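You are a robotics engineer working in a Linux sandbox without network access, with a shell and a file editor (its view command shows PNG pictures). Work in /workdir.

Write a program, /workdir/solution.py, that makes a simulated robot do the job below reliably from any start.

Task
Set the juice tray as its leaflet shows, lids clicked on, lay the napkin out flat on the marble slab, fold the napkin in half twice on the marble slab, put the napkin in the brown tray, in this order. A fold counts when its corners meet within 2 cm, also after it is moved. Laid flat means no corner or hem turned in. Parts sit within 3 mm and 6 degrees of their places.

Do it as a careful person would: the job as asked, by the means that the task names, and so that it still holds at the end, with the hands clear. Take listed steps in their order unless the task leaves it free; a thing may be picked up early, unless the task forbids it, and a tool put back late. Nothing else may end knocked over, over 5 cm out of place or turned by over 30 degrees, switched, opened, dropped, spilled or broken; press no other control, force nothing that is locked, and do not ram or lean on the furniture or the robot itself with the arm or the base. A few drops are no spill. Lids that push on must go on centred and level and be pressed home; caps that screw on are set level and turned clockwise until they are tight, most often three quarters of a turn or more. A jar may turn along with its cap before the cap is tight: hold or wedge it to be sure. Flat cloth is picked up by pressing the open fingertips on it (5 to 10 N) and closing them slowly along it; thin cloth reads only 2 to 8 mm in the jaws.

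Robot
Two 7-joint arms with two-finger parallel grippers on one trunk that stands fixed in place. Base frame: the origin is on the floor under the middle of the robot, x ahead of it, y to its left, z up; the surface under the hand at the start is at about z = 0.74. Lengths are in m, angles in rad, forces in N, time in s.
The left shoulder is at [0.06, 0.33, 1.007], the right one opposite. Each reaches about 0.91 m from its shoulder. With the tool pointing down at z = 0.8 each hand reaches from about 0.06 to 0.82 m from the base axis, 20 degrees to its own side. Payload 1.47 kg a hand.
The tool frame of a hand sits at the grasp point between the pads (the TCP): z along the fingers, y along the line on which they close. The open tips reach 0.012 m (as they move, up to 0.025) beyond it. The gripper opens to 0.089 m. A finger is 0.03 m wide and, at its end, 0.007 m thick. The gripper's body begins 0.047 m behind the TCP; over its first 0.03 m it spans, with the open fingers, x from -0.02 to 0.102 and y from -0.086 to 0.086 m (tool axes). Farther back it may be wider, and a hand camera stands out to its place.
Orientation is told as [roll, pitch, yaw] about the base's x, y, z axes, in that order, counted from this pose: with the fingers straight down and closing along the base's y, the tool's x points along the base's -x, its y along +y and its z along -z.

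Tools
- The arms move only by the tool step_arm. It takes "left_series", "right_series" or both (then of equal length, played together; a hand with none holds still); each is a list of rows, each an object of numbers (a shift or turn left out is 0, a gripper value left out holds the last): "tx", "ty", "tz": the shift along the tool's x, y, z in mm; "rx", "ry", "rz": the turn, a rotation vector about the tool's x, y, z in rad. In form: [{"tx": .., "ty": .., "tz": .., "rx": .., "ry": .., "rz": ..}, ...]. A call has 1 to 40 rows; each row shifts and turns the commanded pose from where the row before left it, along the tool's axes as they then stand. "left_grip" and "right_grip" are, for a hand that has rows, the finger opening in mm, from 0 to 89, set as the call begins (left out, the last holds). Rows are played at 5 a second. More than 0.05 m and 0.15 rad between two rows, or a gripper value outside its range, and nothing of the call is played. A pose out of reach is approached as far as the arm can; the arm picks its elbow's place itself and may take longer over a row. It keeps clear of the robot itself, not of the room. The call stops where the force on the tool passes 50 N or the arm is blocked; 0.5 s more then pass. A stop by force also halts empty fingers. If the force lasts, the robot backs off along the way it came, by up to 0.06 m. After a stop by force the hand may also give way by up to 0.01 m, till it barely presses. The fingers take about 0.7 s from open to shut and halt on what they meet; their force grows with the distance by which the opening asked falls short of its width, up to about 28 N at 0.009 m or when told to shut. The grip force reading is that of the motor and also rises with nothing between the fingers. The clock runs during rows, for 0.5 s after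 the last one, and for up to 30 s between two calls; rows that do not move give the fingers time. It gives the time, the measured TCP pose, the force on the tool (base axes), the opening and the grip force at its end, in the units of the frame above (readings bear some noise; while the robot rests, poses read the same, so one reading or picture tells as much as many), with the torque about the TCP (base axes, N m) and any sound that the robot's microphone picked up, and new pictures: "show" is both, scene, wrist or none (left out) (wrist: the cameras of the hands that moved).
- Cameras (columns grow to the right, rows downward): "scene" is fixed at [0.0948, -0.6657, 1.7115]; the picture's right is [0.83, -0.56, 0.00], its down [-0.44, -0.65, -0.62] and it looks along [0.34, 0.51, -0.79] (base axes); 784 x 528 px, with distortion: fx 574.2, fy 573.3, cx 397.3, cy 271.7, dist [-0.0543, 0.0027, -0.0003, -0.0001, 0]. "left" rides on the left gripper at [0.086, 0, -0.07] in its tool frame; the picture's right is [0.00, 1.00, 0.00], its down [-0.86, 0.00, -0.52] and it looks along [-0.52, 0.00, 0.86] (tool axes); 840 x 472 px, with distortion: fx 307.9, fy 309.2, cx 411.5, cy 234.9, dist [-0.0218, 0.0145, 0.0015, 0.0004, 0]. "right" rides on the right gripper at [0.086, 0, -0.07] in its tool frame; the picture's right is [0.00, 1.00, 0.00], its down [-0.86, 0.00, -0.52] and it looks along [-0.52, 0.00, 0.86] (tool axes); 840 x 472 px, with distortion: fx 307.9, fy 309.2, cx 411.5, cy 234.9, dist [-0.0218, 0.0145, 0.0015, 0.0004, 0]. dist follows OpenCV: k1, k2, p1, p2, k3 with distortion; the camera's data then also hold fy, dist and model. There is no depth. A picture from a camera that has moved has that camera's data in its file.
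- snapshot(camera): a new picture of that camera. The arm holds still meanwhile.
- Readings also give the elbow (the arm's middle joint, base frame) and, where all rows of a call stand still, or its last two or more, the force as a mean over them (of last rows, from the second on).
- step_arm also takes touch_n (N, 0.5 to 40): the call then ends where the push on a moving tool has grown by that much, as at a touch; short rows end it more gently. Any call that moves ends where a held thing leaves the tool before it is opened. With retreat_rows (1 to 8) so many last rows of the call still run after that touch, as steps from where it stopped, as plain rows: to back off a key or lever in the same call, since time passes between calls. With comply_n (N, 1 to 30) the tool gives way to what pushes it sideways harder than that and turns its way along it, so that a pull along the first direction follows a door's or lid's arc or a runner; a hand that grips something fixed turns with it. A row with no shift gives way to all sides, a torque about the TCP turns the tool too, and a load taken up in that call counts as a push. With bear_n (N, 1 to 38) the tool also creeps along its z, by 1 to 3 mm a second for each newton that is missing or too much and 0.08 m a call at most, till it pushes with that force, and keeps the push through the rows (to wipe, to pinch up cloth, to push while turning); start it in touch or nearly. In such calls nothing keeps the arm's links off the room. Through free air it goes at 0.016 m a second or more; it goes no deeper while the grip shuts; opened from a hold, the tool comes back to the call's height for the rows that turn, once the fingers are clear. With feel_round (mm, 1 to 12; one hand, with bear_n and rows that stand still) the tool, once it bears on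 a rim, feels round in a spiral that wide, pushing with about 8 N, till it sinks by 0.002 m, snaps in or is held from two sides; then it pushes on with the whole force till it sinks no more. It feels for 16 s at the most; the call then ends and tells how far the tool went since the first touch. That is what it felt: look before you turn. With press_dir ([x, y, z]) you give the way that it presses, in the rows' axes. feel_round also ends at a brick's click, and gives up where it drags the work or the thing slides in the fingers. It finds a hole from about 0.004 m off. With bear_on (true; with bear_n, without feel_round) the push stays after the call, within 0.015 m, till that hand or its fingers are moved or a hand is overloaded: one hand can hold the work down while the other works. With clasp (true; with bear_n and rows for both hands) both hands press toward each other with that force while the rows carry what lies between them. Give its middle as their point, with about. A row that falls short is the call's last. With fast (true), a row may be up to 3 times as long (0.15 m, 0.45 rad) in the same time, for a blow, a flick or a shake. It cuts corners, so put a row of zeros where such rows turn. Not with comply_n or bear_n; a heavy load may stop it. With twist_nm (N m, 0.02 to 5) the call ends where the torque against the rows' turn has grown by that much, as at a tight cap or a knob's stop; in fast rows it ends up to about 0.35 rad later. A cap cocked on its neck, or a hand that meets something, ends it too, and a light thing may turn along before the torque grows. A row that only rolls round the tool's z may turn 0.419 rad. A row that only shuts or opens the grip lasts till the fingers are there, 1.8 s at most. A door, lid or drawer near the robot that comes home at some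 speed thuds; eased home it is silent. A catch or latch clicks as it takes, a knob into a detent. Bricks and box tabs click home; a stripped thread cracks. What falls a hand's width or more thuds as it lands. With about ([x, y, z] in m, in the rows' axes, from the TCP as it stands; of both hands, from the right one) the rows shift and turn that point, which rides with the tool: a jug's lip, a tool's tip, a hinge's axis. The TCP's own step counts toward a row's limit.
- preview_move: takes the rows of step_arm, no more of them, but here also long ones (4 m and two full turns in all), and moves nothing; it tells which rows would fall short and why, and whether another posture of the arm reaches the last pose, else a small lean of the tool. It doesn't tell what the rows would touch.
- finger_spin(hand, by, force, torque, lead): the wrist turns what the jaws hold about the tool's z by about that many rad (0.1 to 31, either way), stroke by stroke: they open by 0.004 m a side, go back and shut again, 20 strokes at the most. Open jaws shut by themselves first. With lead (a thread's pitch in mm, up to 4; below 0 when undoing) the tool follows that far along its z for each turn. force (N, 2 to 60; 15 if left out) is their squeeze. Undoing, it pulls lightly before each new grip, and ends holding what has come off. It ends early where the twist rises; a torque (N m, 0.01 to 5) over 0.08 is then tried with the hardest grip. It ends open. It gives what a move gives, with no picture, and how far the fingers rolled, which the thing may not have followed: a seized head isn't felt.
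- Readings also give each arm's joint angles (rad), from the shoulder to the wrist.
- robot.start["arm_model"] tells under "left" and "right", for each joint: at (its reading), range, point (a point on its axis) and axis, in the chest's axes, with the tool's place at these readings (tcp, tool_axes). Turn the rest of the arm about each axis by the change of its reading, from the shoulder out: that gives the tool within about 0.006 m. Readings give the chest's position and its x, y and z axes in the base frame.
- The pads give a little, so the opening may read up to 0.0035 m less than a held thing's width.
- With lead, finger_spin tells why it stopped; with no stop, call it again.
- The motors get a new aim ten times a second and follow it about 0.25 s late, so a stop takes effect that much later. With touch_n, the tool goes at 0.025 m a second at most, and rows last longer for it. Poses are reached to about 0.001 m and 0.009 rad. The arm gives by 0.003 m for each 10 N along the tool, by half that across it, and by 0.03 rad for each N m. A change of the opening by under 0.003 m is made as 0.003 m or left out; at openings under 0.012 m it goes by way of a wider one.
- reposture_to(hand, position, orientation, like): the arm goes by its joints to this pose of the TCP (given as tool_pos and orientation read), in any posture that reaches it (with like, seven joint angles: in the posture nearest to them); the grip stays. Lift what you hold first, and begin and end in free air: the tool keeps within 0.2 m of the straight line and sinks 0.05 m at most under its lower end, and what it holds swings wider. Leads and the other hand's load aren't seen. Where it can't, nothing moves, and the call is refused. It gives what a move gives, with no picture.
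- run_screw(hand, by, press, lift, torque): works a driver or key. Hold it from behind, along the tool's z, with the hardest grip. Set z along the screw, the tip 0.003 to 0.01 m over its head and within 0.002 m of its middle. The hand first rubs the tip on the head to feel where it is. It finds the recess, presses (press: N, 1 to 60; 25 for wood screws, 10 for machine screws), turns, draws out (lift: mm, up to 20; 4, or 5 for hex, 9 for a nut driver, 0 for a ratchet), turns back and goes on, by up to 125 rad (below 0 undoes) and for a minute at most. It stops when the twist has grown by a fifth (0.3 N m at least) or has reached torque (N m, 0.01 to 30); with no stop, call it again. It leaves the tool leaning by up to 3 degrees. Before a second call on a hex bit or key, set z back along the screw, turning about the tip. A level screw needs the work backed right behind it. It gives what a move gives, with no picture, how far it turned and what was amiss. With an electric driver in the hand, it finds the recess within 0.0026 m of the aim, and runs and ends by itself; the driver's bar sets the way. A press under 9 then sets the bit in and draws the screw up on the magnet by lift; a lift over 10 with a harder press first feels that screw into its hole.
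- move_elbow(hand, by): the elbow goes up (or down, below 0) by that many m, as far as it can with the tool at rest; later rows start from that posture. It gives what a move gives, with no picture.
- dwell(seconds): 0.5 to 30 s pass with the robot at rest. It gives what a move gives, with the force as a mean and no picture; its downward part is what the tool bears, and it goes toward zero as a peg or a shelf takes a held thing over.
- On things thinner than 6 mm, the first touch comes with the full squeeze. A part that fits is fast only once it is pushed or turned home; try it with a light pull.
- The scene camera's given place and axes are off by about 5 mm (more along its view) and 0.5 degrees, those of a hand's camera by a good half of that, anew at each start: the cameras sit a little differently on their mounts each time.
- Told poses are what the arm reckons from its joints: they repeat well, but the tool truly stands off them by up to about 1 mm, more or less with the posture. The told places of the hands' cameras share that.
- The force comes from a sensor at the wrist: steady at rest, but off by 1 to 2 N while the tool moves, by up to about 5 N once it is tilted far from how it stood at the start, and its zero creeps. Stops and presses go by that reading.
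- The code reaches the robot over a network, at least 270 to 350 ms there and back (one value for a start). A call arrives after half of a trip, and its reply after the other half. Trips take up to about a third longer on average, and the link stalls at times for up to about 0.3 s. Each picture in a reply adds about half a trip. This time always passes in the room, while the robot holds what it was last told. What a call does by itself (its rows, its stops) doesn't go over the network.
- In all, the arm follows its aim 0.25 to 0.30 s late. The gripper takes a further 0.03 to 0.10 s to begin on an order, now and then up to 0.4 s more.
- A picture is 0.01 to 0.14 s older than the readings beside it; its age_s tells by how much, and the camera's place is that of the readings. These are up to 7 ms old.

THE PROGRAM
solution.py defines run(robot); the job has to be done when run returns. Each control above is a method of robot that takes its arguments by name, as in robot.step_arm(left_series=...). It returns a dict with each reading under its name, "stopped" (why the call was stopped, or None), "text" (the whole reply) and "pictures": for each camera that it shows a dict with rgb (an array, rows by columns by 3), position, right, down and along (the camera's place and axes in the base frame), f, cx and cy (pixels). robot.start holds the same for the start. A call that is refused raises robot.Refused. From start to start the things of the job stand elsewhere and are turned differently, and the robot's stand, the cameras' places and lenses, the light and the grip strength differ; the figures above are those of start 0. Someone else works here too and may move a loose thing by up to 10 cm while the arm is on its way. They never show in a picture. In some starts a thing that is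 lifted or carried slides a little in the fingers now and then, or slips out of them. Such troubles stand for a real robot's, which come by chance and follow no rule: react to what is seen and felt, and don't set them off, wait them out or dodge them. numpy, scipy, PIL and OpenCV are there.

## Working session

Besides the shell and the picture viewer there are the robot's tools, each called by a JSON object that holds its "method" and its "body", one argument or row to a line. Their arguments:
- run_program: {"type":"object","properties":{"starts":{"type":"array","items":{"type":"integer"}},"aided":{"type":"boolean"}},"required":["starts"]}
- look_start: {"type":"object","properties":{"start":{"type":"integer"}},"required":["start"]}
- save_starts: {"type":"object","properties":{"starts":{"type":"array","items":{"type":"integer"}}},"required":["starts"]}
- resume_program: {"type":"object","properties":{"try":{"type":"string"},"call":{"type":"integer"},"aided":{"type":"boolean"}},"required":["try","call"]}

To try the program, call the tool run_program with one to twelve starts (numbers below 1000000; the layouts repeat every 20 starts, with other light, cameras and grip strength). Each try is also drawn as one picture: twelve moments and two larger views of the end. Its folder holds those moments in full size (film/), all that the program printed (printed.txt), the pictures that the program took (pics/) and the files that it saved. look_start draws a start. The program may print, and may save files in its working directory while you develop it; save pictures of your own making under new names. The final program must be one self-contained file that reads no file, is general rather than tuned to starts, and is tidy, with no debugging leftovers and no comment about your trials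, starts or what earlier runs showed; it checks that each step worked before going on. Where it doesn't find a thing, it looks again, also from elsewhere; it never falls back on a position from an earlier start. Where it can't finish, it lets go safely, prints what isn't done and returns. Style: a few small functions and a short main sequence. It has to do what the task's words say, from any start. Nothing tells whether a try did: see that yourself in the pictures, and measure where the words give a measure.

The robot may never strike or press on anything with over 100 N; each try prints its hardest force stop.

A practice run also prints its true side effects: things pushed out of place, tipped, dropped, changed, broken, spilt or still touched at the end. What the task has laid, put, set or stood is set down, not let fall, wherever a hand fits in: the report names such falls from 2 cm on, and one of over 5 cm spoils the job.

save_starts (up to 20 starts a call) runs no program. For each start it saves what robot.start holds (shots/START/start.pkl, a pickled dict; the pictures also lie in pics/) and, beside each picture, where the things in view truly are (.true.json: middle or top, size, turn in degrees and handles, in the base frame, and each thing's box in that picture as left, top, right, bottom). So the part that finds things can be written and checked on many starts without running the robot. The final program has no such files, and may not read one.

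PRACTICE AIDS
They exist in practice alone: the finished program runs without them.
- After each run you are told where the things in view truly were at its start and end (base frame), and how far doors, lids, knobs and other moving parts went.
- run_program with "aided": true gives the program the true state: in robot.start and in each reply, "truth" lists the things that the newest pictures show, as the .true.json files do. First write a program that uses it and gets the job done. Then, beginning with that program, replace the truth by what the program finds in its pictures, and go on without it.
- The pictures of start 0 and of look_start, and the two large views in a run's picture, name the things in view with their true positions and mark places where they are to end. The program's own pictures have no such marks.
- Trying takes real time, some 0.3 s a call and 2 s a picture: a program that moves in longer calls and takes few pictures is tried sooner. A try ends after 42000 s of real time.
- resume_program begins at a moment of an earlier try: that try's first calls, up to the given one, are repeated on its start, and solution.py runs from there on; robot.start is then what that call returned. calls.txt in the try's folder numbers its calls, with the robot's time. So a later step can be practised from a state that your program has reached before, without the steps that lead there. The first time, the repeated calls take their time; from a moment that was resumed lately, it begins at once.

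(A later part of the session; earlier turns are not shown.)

{"method": "run_program", "body": {
  "starts": [106,116,117,118,119,120,121,122,123],
  "aided": true
}}

```text
start 106: the program ran to its end; ended at 905 s after 500 calls; force stops 0; side effects: none; picture: runs/068_start106/film.png
truly, at the start (base frame, m): white spice shaker middle [0.387, -0.349, 0.767], turned -137.0 degrees; green juice cup middle [0.298, 0.041, 0.783], turned 108.0 degrees; steel straw middle [0.494, -0.344, 0.82], turned -109.0 degrees; orange juice cup middle [0.289, -0.081, 0.782], turned -117.0 degrees; steel straw middle [0.536, -0.358, 0.82], turned -109.0 degrees; green cup lid middle [0.294, -0.329, 0.754], turned -140.0 degrees; orange cup lid middle [0.327, -0.218, 0.754], turned 178.0 degrees; napkin middle [0.586, 0.253, 0.759], its own corners [[0.686, 0.294, 0.741], [0.66, 0.211, 0.741], [0.531, 0.123, 0.742], [0.516, 0.345, 0.741]], 35% lying open; marble slab top [0.415, 0.225, 0.74], turned -90.0 degrees; brown tray top [0.495, -0.085, 0.746], turned -90.0 degrees; brown tray middle [0.495, -0.14, 0.751], turned -90.0 degrees; steel straw holder middle [0.515, -0.351, 0.762], turned -109.0 degrees; green pusher middle [0.47, -0.46, 0.781], turned -90.0 degrees; black pulp beaker middle [0.305, -0.422, 0.767], turned -90.0 degrees; green froth sieve middle [0.39, -0.455, 0.752], turned -90.0 degrees; leaflet middle [0.763, -0.162, 0.873], turned -101.0 degrees
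truly, at the end (base frame, m): white spice shaker middle [0.495, -0.243, 0.773], turned 79.0 degrees; green juice cup middle [0.561, -0.241, 0.788], turned 60.0 degrees; orange juice cup middle [0.428, -0.243, 0.788], turned -92.0 degrees; steel straw middle [0.427, -0.243, 0.823], turned -79.0 degrees; green cup lid middle [0.561, -0.241, 0.839], turned -63.0 degrees; orange cup lid middle [0.428, -0.243, 0.839], turned 64.0 degrees; napkin middle [0.426, 0.347, 0.741], its own corners [[0.486, 0.49, 0.739], [0.498, 0.216, 0.742], [0.494, 0.207, 0.741], [0.485, 0.484, 0.739]], 52% lying open; marble slab top [0.415, 0.225, 0.74], turned -90.0 degrees; brown tray top [0.495, -0.085, 0.746], turned -90.0 degrees; clear shot beaker middle [0.305, -0.507, 0.767], turned -90.0 degrees; black pulp beaker middle [0.305, -0.422, 0.767], turned -90.0 degrees; green froth sieve middle [0.39, -0.455, 0.752], turned -90.0 degrees; orange shaft seal middle [0.405, -0.535, 0.746], turned -90.0 degrees; green pusher middle [0.47, -0.46, 0.781], turned -90.0 degrees; clear juicing bowl middle [0.33, -0.65, 0.767], turned -90.0 degrees; red juicer base middle [0.515, -0.685, 0.805], turned -90.0 degrees
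Not finished: the napkin is not folded and in the tray. Any steps after that one are not done either.

start 116: the program ran to its end; ended at 438 s after 153 calls; force stops 0; side effects: none; picture: runs/068_start116/film.png
truly, at the start (base frame, m): white spice shaker middle [0.44, -0.212, 0.767], turned -19.0 degrees; green juice cup middle [0.398, 0.044, 0.783], turned -109.0 degrees; steel straw middle [0.576, -0.383, 0.82], turned -86.0 degrees; orange juice cup middle [0.415, -0.127, 0.782], turned -101.0 degrees; steel straw middle [0.62, -0.38, 0.82], turned -86.0 degrees; green cup lid middle [0.423, -0.334, 0.754], turned -159.0 degrees; orange cup lid middle [0.371, -0.208, 0.754], turned -172.0 degrees; napkin middle [0.693, 0.266, 0.758], its own corners [[0.789, 0.308, 0.741], [0.781, 0.22, 0.744], [0.692, 0.14, 0.769], [0.598, 0.315, 0.741]], 34% lying open; marble slab top [0.515, 0.225, 0.74], turned -90.0 degrees; brown tray top [0.595, -0.085, 0.746], turned -90.0 degrees; clear juicing bowl middle [0.43, -0.65, 0.767], turned -90.0 degrees; clear shot beaker middle [0.405, -0.507, 0.767], turned -90.0 degrees; white wiper cage middle [0.42, -0.805, 0.771], turned -70.0 degrees; black pulp beaker middle [0.405, -0.422, 0.767], turned -90.0 degrees; orange shaft seal middle [0.505, -0.535, 0.746], turned -90.0 degrees; green froth sieve middle [0.49, -0.455, 0.752], turned -90.0 degrees
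truly, at the end (base frame, m): white spice shaker middle [0.576, -0.214, 0.761], turned -89.0 degrees; green juice cup middle [0.398, 0.044, 0.783], turned -109.0 degrees; steel straw middle [0.576, -0.383, 0.82], turned -86.0 degrees; orange juice cup middle [0.415, -0.127, 0.782], turned -101.0 degrees; steel straw middle [0.62, -0.38, 0.82], turned -86.0 degrees; green cup lid middle [0.423, -0.334, 0.754], turned -159.0 degrees; orange cup lid middle [0.371, -0.208, 0.754], turned -172.0 degrees; napkin middle [0.693, 0.266, 0.758], its own corners [[0.789, 0.308, 0.741], [0.781, 0.22, 0.744], [0.692, 0.14, 0.769], [0.598, 0.315, 0.741]], 34% lying open; marble slab top [0.515, 0.225, 0.74], turned -90.0 degrees; brown tray top [0.594, -0.094, 0.746], turned -89.0 degrees; clear shot beaker middle [0.405, -0.507, 0.767], turned -90.0 degrees; black pulp beaker middle [0.405, -0.422, 0.767], turned -90.0 degrees; clear juicing bowl middle [0.43, -0.65, 0.767], turned -90.0 degrees; green froth sieve middle [0.49, -0.455, 0.752], turned -90.0 degrees; orange shaft seal middle [0.505, -0.535, 0.746], turned -90.0 degrees; green pusher middle [0.57, -0.46, 0.781], turned -90.0 degrees
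The shaker slipped out of the fingers.
Not finished: the shaker could not be gripped. Any steps after that one are not done either.

start 117: the program ran to its end; ended at 897 s after 456 calls; force stops 0; side effects: none; picture: runs/068_start117/film.png
truly, at the start (base frame, m): white spice shaker middle [0.563, -0.33, 0.767], turned 88.0 degrees; green juice cup middle [0.329, 0.016, 0.782], turned 157.0 degrees; steel straw middle [0.421, -0.375, 0.82], turned -96.0 degrees; orange juice cup middle [0.291, -0.068, 0.782], turned -90.0 degrees; steel straw middle [0.465, -0.38, 0.82], turned -96.0 degrees; green cup lid middle [0.28, -0.319, 0.754], turned -127.0 degrees; orange cup lid middle [0.292, -0.17, 0.754], turned -81.0 degrees; napkin middle [0.57, 0.245, 0.76], its own corners [[0.656, 0.278, 0.747], [0.656, 0.194, 0.741], [0.536, 0.118, 0.786], [0.477, 0.325, 0.741]], 39% lying open; marble slab top [0.415, 0.225, 0.74], turned -90.0 degrees; brown tray top [0.495, -0.085, 0.746], turned -90.0 degrees; brown tray middle [0.495, -0.14, 0.751], turned -90.0 degrees; steel straw holder middle [0.443, -0.378, 0.762], turned -96.0 degrees; green pusher middle [0.47, -0.46, 0.781], turned -90.0 degrees; black pulp beaker middle [0.305, -0.422, 0.767], turned -90.0 degrees; green froth sieve middle [0.39, -0.455, 0.752], turned -90.0 degrees; leaflet middle [0.778, -0.143, 0.873], turned -83.0 degrees
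truly, at the end (base frame, m): white spice shaker middle [0.496, -0.242, 0.773], turned 59.0 degrees; green juice cup middle [0.561, -0.243, 0.788], turned 115.0 degrees; steel straw middle [0.428, -0.243, 0.822], turned -80.0 degrees; orange juice cup middle [0.428, -0.243, 0.788], turned -133.0 degrees; steel straw middle [0.56, -0.242, 0.822], turned -90.0 degrees; green cup lid middle [0.561, -0.243, 0.839], turned -133.0 degrees; orange cup lid middle [0.428, -0.243, 0.839], turned -133.0 degrees; napkin middle [0.486, -0.085, 0.749], its own corners [[0.428, -0.015, 0.749], [0.42, -0.019, 0.747], [0.426, -0.015, 0.747], [0.425, -0.022, 0.749]], 27% lying open; marble slab top [0.415, 0.225, 0.74], turned -90.0 degrees; brown tray top [0.495, -0.085, 0.746], turned -90.0 degrees; clear shot beaker middle [0.305, -0.507, 0.767], turned -90.0 degrees; black pulp beaker middle [0.305, -0.422, 0.767], turned -90.0 degrees; green froth sieve middle [0.39, -0.455, 0.752], turned -90.0 degrees; orange shaft seal middle [0.405, -0.535, 0.746], turned -90.0 degrees; green pusher middle [0.47, -0.46, 0.781], turned -90.0 degrees; clear juicing bowl middle [0.33, -0.65, 0.767], turned -90.0 degrees
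The shaker slipped out of the fingers.
The first straw slipped out of the fingers.
The tray is set and the folded napkin lies in it.

start 118: the program ran to its end; ended at 1003 s after 474 calls; force stops 0; side effects: none; picture: runs/068_start118/film.png
truly, at the start (base frame, m): white spice shaker middle [0.394, -0.34, 0.767], turned -109.0 degrees; green juice cup middle [0.386, -0.02, 0.782], turned -177.0 degrees; steel straw middle [0.623, -0.357, 0.82], turned -74.0 degrees; orange juice cup middle [0.323, -0.103, 0.782], turned -36.0 degrees; steel straw middle [0.665, -0.344, 0.82], turned -74.0 degrees; green cup lid middle [0.37, -0.275, 0.754], turned -92.0 degrees; orange cup lid middle [0.38, -0.187, 0.754], turned -86.0 degrees; napkin middle [0.673, 0.25, 0.756], its own corners [[0.755, 0.307, 0.764], [0.781, 0.234, 0.741], [0.701, 0.109, 0.746], [0.562, 0.29, 0.741]], 39% lying open; marble slab top [0.465, 0.225, 0.74], turned -90.0 degrees; brown tray top [0.545, -0.085, 0.746], turned -90.0 degrees; clear juicing bowl middle [0.38, -0.65, 0.767], turned -90.0 degrees; clear shot beaker middle [0.355, -0.507, 0.767], turned -90.0 degrees; white wiper cage middle [0.37, -0.805, 0.771], turned -70.0 degrees; orange shaft seal middle [0.455, -0.535, 0.746], turned -90.0 degrees; black pulp beaker middle [0.355, -0.422, 0.767], turned -90.0 degrees; green froth sieve middle [0.44, -0.455, 0.752], turned -90.0 degrees
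truly, at the end (base frame, m): white spice shaker middle [0.544, -0.242, 0.773], turned -156.0 degrees; green juice cup middle [0.61, -0.242, 0.788], turned -63.0 degrees; steel straw middle [0.479, -0.243, 0.822], turned 33.0 degrees; orange juice cup middle [0.479, -0.242, 0.788], turned 172.0 degrees; steel straw middle [0.61, -0.241, 0.822], turned -70.0 degrees; green cup lid middle [0.61, -0.242, 0.839], turned 160.0 degrees; orange cup lid middle [0.479, -0.242, 0.839], turned -38.0 degrees; napkin middle [0.539, -0.081, 0.749], its own corners [[0.472, -0.016, 0.748], [0.472, -0.02, 0.747], [0.474, -0.018, 0.747], [0.475, -0.022, 0.749]], 26% lying open; marble slab top [0.465, 0.225, 0.74], turned -90.0 degrees; brown tray top [0.545, -0.085, 0.746], turned -90.0 degrees; clear shot beaker middle [0.355, -0.507, 0.767], turned -90.0 degrees; black pulp beaker middle [0.355, -0.422, 0.767], turned -90.0 degrees; clear juicing bowl middle [0.38, -0.65, 0.767], turned -90.0 degrees; green froth sieve middle [0.44, -0.455, 0.752], turned -90.0 degrees; orange shaft seal middle [0.455, -0.535, 0.746], turned -90.0 degrees; green pusher middle [0.52, -0.46, 0.781], turned -90.0 degrees
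The orange cup slipped out of the fingers.
The green cup slipped out of the fingers.
The green lid slipped out of the fingers.
The tray is set and the folded napkin lies in it.

start 119: the program ran to its end; ended at 1002 s after 473 calls; force stops 0; side effects: none; picture: runs/068_start119/film.png
truly, at the start (base frame, m): white spice shaker middle [0.657, -0.392, 0.767], turned 47.0 degrees; green juice cup middle [0.288, 0.044, 0.783], turned 173.0 degrees; steel straw middle [0.436, -0.344, 0.82], turned -123.0 degrees; orange juice cup middle [0.318, -0.083, 0.782], turned -126.0 degrees; steel straw middle [0.473, -0.368, 0.82], turned -123.0 degrees; green cup lid middle [0.315, -0.275, 0.754], turned -97.0 degrees; orange cup lid middle [0.285, -0.178, 0.754], turned -14.0 degrees; napkin middle [0.655, 0.256, 0.756], its own corners [[0.75, 0.292, 0.743], [0.753, 0.236, 0.743], [0.624, 0.116, 0.779], [0.561, 0.333, 0.741]], 39% lying open; marble slab top [0.415, 0.225, 0.74], turned -90.0 degrees; brown tray top [0.495, -0.085, 0.746], turned -90.0 degrees; steel straw holder middle [0.455, -0.356, 0.762], turned -123.0 degrees; green pusher middle [0.47, -0.46, 0.781], turned -90.0 degrees; red feed hopper middle [0.565, -0.475, 0.76], turned -90.0 degrees; brown tray middle [0.495, -0.14, 0.751], turned -90.0 degrees; leaflet middle [0.758, -0.136, 0.873], turned -92.0 degrees; green froth sieve middle [0.39, -0.455, 0.752], turned -90.0 degrees
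truly, at the end (base frame, m): white spice shaker middle [0.495, -0.243, 0.773], turned 54.0 degrees; green juice cup middle [0.56, -0.243, 0.788], turned 124.0 degrees; steel straw middle [0.428, -0.242, 0.822], turned -17.0 degrees; orange juice cup middle [0.428, -0.242, 0.788], turned -127.0 degrees; steel straw middle [0.561, -0.243, 0.822], turned -117.0 degrees; green cup lid middle [0.56, -0.243, 0.839], turned 39.0 degrees; orange cup lid middle [0.428, -0.242, 0.839], turned -70.0 degrees; napkin middle [0.491, -0.086, 0.749], its own corners [[0.425, -0.022, 0.748], [0.426, -0.023, 0.747], [0.427, -0.021, 0.747], [0.429, -0.025, 0.749]], 27% lying open; marble slab top [0.415, 0.225, 0.74], turned -90.0 degrees; brown tray top [0.495, -0.085, 0.746], turned -90.0 degrees; clear shot beaker middle [0.305, -0.507, 0.767], turned -90.0 degrees; black pulp beaker middle [0.305, -0.422, 0.767], turned -90.0 degrees; green froth sieve middle [0.39, -0.455, 0.752], turned -90.0 degrees; orange shaft seal middle [0.405, -0.535, 0.746], turned -90.0 degrees; green pusher middle [0.47, -0.46, 0.781], turned -90.0 degrees; clear juicing bowl middle [0.33, -0.65, 0.767], turned -90.0 degrees
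The shaker slipped out of the fingers.
The first straw slipped out of the fingers.
The tray is set and the folded napkin lies in it.

start 120: the program ran to its end; ended at 689 s after 320 calls; force stops 0; side effects: none; picture: runs/068_start120/film.png
truly, at the start (base frame, m): white spice shaker middle [0.586, -0.488, 0.767], turned -118.0 degrees; green juice cup middle [0.37, -0.088, 0.782], turned 124.0 degrees; steel straw middle [0.481, -0.467, 0.82], turned -89.0 degrees; orange juice cup middle [0.328, -0.184, 0.782], turned -84.0 degrees; steel straw middle [0.525, -0.466, 0.82], turned -89.0 degrees; green cup lid middle [0.36, -0.432, 0.754], turned -97.0 degrees; orange cup lid middle [0.386, -0.344, 0.754], turned 5.0 degrees; napkin middle [0.685, 0.177, 0.759], its own corners [[0.785, 0.207, 0.744], [0.773, 0.114, 0.741], [0.644, 0.035, 0.741], [0.612, 0.262, 0.741]], 40% lying open; marble slab top [0.465, 0.125, 0.74], turned -90.0 degrees; brown tray top [0.545, -0.185, 0.746], turned -90.0 degrees; clear shot beaker middle [0.355, -0.607, 0.767], turned -90.0 degrees; clear juicing bowl middle [0.38, -0.75, 0.767], turned -90.0 degrees; black pulp beaker middle [0.355, -0.522, 0.767], turned -90.0 degrees; orange shaft seal middle [0.455, -0.635, 0.746], turned -90.0 degrees; green froth sieve middle [0.44, -0.555, 0.752], turned -90.0 degrees; white wiper cage middle [0.37, -0.905, 0.771], turned -70.0 degrees
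truly, at the end (base frame, m): white spice shaker middle [0.546, -0.342, 0.773], turned -126.0 degrees; green juice cup middle [0.611, -0.344, 0.788], turned 85.0 degrees; steel straw middle [0.54, -0.497, 0.75], turned -150.0 degrees; orange juice cup middle [0.479, -0.341, 0.788], turned -102.0 degrees; steel straw middle [0.557, -0.453, 0.821], turned -77.0 degrees; green cup lid middle [0.611, -0.344, 0.839], turned 10.0 degrees; orange cup lid middle [0.479, -0.341, 0.839], turned 148.0 degrees; napkin middle [0.685, 0.177, 0.759], its own corners [[0.785, 0.207, 0.744], [0.773, 0.114, 0.741], [0.644, 0.035, 0.741], [0.612, 0.262, 0.741]], 40% lying open; marble slab top [0.465, 0.125, 0.74], turned -90.0 degrees; brown tray top [0.547, -0.185, 0.746], turned -90.0 degrees; black pulp beaker middle [0.355, -0.522, 0.767], turned -90.0 degrees; clear shot beaker middle [0.355, -0.607, 0.767], turned -90.0 degrees; green froth sieve middle [0.44, -0.555, 0.752], turned -90.0 degrees; green pusher middle [0.523, -0.566, 0.781], turned -90.0 degrees; steel straw holder middle [0.532, -0.459, 0.762], turned -77.0 degrees; clear juicing bowl middle [0.38, -0.75, 0.767], turned -90.0 degrees
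The orange cup slipped out of the fingers.
The first straw slipped out of the fingers.
Not finished: the first straw could not be gripped. Any steps after that one are not done either.

start 121: the program ran to its end; ended at 775 s after 366 calls; force stops 0; side effects: none; picture: runs/068_start121/film.png
truly, at the start (base frame, m): white spice shaker middle [0.394, -0.28, 0.767], turned 161.0 degrees; green juice cup middle [0.38, 0.045, 0.782], turned -125.0 degrees; steel straw middle [0.456, -0.309, 0.82], turned -117.0 degrees; orange juice cup middle [0.398, -0.06, 0.782], turned -89.0 degrees; steel straw middle [0.496, -0.329, 0.82], turned -117.0 degrees; green cup lid middle [0.326, -0.241, 0.754], turned 178.0 degrees; orange cup lid middle [0.342, -0.15, 0.754], turned 62.0 degrees; napkin middle [0.705, 0.302, 0.756], its own corners [[0.777, 0.391, 0.746], [0.805, 0.328, 0.747], [0.748, 0.169, 0.741], [0.601, 0.333, 0.741]], 36% lying open; marble slab top [0.465, 0.275, 0.74], turned -90.0 degrees; brown tray top [0.545, -0.035, 0.746], turned -90.0 degrees; steel straw holder middle [0.476, -0.319, 0.762], turned -117.0 degrees; green pusher middle [0.52, -0.41, 0.781], turned -90.0 degrees; brown tray middle [0.545, -0.09, 0.751], turned -90.0 degrees; green froth sieve middle [0.44, -0.405, 0.752], turned -90.0 degrees; red feed hopper middle [0.615, -0.425, 0.76], turned -90.0 degrees; black pulp beaker middle [0.355, -0.372, 0.767], turned -90.0 degrees
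truly, at the end (base frame, m): white spice shaker middle [0.545, -0.192, 0.773], turned -10.0 degrees; green juice cup middle [0.61, -0.191, 0.788], turned -165.0 degrees; steel straw middle [0.481, -0.235, 0.761], turned -97.0 degrees; orange juice cup middle [0.479, -0.191, 0.788], turned -136.0 degrees; steel straw middle [0.479, -0.191, 0.822], turned -123.0 degrees; green cup lid middle [0.61, -0.191, 0.839], turned 13.0 degrees; orange cup lid middle [0.479, -0.191, 0.839], turned -35.0 degrees; napkin middle [0.705, 0.302, 0.756], its own corners [[0.777, 0.391, 0.746], [0.805, 0.328, 0.747], [0.748, 0.169, 0.741], [0.601, 0.333, 0.741]], 36% lying open; marble slab top [0.465, 0.275, 0.74], turned -90.0 degrees; brown tray top [0.545, -0.035, 0.746], turned -90.0 degrees; clear shot beaker middle [0.355, -0.457, 0.767], turned -90.0 degrees; clear juicing bowl middle [0.38, -0.6, 0.767], turned -90.0 degrees; black pulp beaker middle [0.355, -0.372, 0.767], turned -90.0 degrees; orange shaft seal middle [0.455, -0.485, 0.746], turned -90.0 degrees; green froth sieve middle [0.44, -0.405, 0.752], turned -90.0 degrees; green pusher middle [0.52, -0.41, 0.781], turned -90.0 degrees
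The green lid slipped out of the fingers.
The first straw slipped out of the fingers.
The second straw slipped out of the fingers.
Not finished: the second straw could not be gripped. Any steps after that one are not done either.

start 122: the program ran to its end; ended at 940 s after 472 calls; force stops 0; side effects: none; picture: runs/068_start122/film.png
truly, at the start (base frame, m): white spice shaker middle [0.531, -0.29, 0.767], turned -88.0 degrees; green juice cup middle [0.402, -0.131, 0.782], turned -83.0 degrees; steel straw middle [0.618, -0.294, 0.82], turned -103.0 degrees; orange juice cup middle [0.4, 0.089, 0.783], turned -121.0 degrees; steel straw middle [0.661, -0.303, 0.82], turned -103.0 degrees; green cup lid middle [0.428, -0.217, 0.754], turned -95.0 degrees; orange cup lid middle [0.401, -0.297, 0.754], turned 176.0 degrees; napkin middle [0.708, 0.332, 0.756], its own corners [[0.807, 0.376, 0.754], [0.805, 0.294, 0.744], [0.66, 0.182, 0.764], [0.615, 0.416, 0.741]], 44% lying open; marble slab top [0.515, 0.275, 0.74], turned -90.0 degrees; brown tray top [0.595, -0.035, 0.746], turned -90.0 degrees; amber auger middle [0.53, -0.785, 0.773], turned -65.0 degrees; white wiper cage middle [0.42, -0.755, 0.771], turned -70.0 degrees; steel strainer cone middle [0.465, -0.857, 0.776], turned -90.0 degrees; red juicer base middle [0.615, -0.635, 0.805], turned -90.0 degrees; clear juicing bowl middle [0.43, -0.6, 0.767], turned -90.0 degrees; orange shaft seal middle [0.505, -0.485, 0.746], turned -90.0 degrees
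truly, at the end (base frame, m): white spice shaker middle [0.594, -0.192, 0.773], turned -168.0 degrees; green juice cup middle [0.659, -0.192, 0.788], turned -115.0 degrees; steel straw middle [0.527, -0.193, 0.823], turned -62.0 degrees; orange juice cup middle [0.528, -0.192, 0.788], turned -157.0 degrees; steel straw middle [0.658, -0.192, 0.823], turned -37.0 degrees; green cup lid middle [0.659, -0.192, 0.839], turned 135.0 degrees; orange cup lid middle [0.528, -0.192, 0.839], turned 111.0 degrees; napkin middle [0.589, -0.035, 0.749], its own corners [[0.527, 0.03, 0.748], [0.529, 0.03, 0.747], [0.522, 0.031, 0.75], [0.523, 0.03, 0.749]], 27% lying open; marble slab top [0.515, 0.275, 0.74], turned -90.0 degrees; brown tray top [0.595, -0.035, 0.746], turned -90.0 degrees; clear shot beaker middle [0.405, -0.457, 0.767], turned -90.0 degrees; clear juicing bowl middle [0.43, -0.6, 0.767], turned -90.0 degrees; black pulp beaker middle [0.405, -0.372, 0.767], turned -90.0 degrees; orange shaft seal middle [0.505, -0.485, 0.746], turned -90.0 degrees; green froth sieve middle [0.49, -0.405, 0.752], turned -90.0 degrees; green pusher middle [0.57, -0.41, 0.781], turned -90.0 degrees
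The green cup slipped out of the fingers.
The second straw slipped out of the fingers.
The fingers lost the napkin or did not get it.
The tray is set and the folded napkin lies in it.

start 123: the program ran to its end; ended at 781 s after 404 calls; force stops 0; side effects: none; picture: runs/068_start123/film.png
truly, at the start (base frame, m): white spice shaker middle [0.444, -0.357, 0.767], turned -85.0 degrees; green juice cup middle [0.329, 0.044, 0.783], turned 0.0 degrees; steel straw middle [0.551, -0.393, 0.82], turned -77.0 degrees; orange juice cup middle [0.312, -0.068, 0.782], turned 84.0 degrees; steel straw middle [0.594, -0.383, 0.82], turned -77.0 degrees; green cup lid middle [0.319, -0.308, 0.754], turned 128.0 degrees; orange cup lid middle [0.317, -0.189, 0.754], turned -129.0 degrees; napkin middle [0.658, 0.247, 0.754], its own corners [[0.72, 0.298, 0.768], [0.772, 0.245, 0.742], [0.665, 0.106, 0.776], [0.551, 0.286, 0.749]], 39% lying open; marble slab top [0.415, 0.225, 0.74], turned -90.0 degrees; brown tray top [0.495, -0.085, 0.746], turned -90.0 degrees; clear juicing bowl middle [0.33, -0.65, 0.767], turned -90.0 degrees; clear shot beaker middle [0.305, -0.507, 0.767], turned -90.0 degrees; orange shaft seal middle [0.405, -0.535, 0.746], turned -90.0 degrees; white wiper cage middle [0.32, -0.805, 0.771], turned -70.0 degrees; red juicer base middle [0.515, -0.685, 0.805], turned -90.0 degrees; green froth sieve middle [0.39, -0.455, 0.752], turned -90.0 degrees
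truly, at the end (base frame, m): white spice shaker middle [0.495, -0.243, 0.773], turned -66.0 degrees; green juice cup middle [0.56, -0.241, 0.788], turned -44.0 degrees; steel straw middle [0.561, -0.241, 0.822], turned -45.0 degrees; orange juice cup middle [0.428, -0.242, 0.788], turned 44.0 degrees; steel straw middle [0.427, -0.242, 0.822], turned -64.0 degrees; green cup lid middle [0.56, -0.241, 0.839], turned 23.0 degrees; orange cup lid middle [0.428, -0.242, 0.839], turned 118.0 degrees; napkin middle [0.492, -0.083, 0.749], its own corners [[0.427, -0.017, 0.748], [0.428, -0.019, 0.747], [0.432, -0.014, 0.747], [0.429, -0.023, 0.749]], 27% lying open; marble slab top [0.415, 0.225, 0.74], turned -90.0 degrees; brown tray top [0.495, -0.085, 0.746], turned -90.0 degrees; clear shot beaker middle [0.305, -0.507, 0.767], turned -90.0 degrees; black pulp beaker middle [0.305, -0.422, 0.767], turned -90.0 degrees; green froth sieve middle [0.39, -0.455, 0.752], turned -90.0 degrees; orange shaft seal middle [0.405, -0.535, 0.746], turned -90.0 degrees; green pusher middle [0.47, -0.46, 0.781], turned -90.0 degrees; clear juicing bowl middle [0.33, -0.65, 0.767], turned -90.0 degrees
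The shaker slipped out of the fingers.
The green lid slipped out of the fingers.
The tray is set and the folded napkin lies in it.
```

```bash
cd /workdir && ls && wc -l src/*.py && python dev/sm.py 068 106 | cut -c1-220 | tail -80
```

```text
dev
good
pics
runs
shots
solution.py
src
start0
  213 src/a_core.py
  183 src/b_see.py
   12 src/build.py
  520 src/c_tray.py
  452 src/d_napkin.py
   98 src/hooks.py
   18 src/z_main.py
 1496 total
== 106  p59 0.31 (o0.35 h67 D34)
 lay_flat L0.16 p60 0.41 (o0.72 h56 D20) R0.08 hang 2.1/2.1 p62 0.92 [266,265,266,232] (o0.93 h21 D31 d31)
 lay_flat p63 0.97 [271,270,267,262] (o0.99 h8 D16 d17)
 lay_flat p64 0.97 [266,271,269,265] (o0.99 h7 D17 d16)
 lay_flat square 16 p65 0.99 [270,273,272,269] (o1.0 h5 D9 d8)
 fold_once p66 0.50 [138,279] (o0.52 h11 gaps [4,10])
 slide_strip p67 0.50 [137,280] (o0.52 h8 gaps [6,10])
 slide_strip p68 0.50 [138,280] (o0.51 h7 gaps [5,10])
 slide_strip p69 0.50 [138,281] (o0.51 h7 gaps [5,10])
 slide_strip p70 0.50 [137,280] (o0.51 h7 gaps [5,10])
 slide_strip p71 0.50 [137,281] (o0.52 h7 gaps [6,10])
 slide_strip p72 0.50 [138,281] (o0.52 h7 gaps [6,10])
 slide_strip p73 0.50 [138,281] (o0.52 h8 gaps [6,10])
 slide_strip p74 0.50 [137,281] (o0.52 h8 gaps [5,10])
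 slide_strip p75 0.50 [138,282] (o0.52 h8 gaps [5,10])
 slide_strip p76 0.50 [138,282] (o0.52 h8 gaps [5,10])
 slide_strip p77 0.50 [138,282] (o0.53 h8 gaps [6,11])
 slide_strip p78 0.50 [138,281] (o0.53 h8 gaps [6,11])
 slide_strip p79 0.50 [137,282] (o0.53 h8 gaps [6,10])
 slide_strip p80 0.50 [137,282] (o0.53 h8 gaps [6,10])
 slide_strip p81 0.50 [138,282] (o0.53 h8 gaps [6,10])
 slide_strip p82 0.5 [138,281] (o0.53 h8 gaps [6,10])
 slide_strip p83 0.50 [137,282] (o0.53 h8 gaps [6,10])
 slide_strip p84 0.50 [137,281] (o0.53 h8 gaps [6,10])
 slide_strip p85 0.50 [138,282] (o0.53 h7 gaps [6,11])
 slide_strip p86 0.50 [138,282] (o0.51 h7 gaps [6,10])
 slide_strip p87 0.50 [138,281] (o0.51 h7 gaps [5,11])
 slide_strip p88 0.50 [138,282] (o0.51 h7 gaps [5,11])
 slide_strip p89 0.50 [137,281] (o0.51 h7 gaps [5,11])
 slide_strip p90 0.50 [138,280] (o0.52 h7 gaps [6,10])
 slide_strip p91 0.50 [138,281] (o0.52 h7 gaps [6,10])    raise Trouble("the napkin is not folded and in the tray") <run_path>.Trouble: the napkin is not folded and in the tray
```

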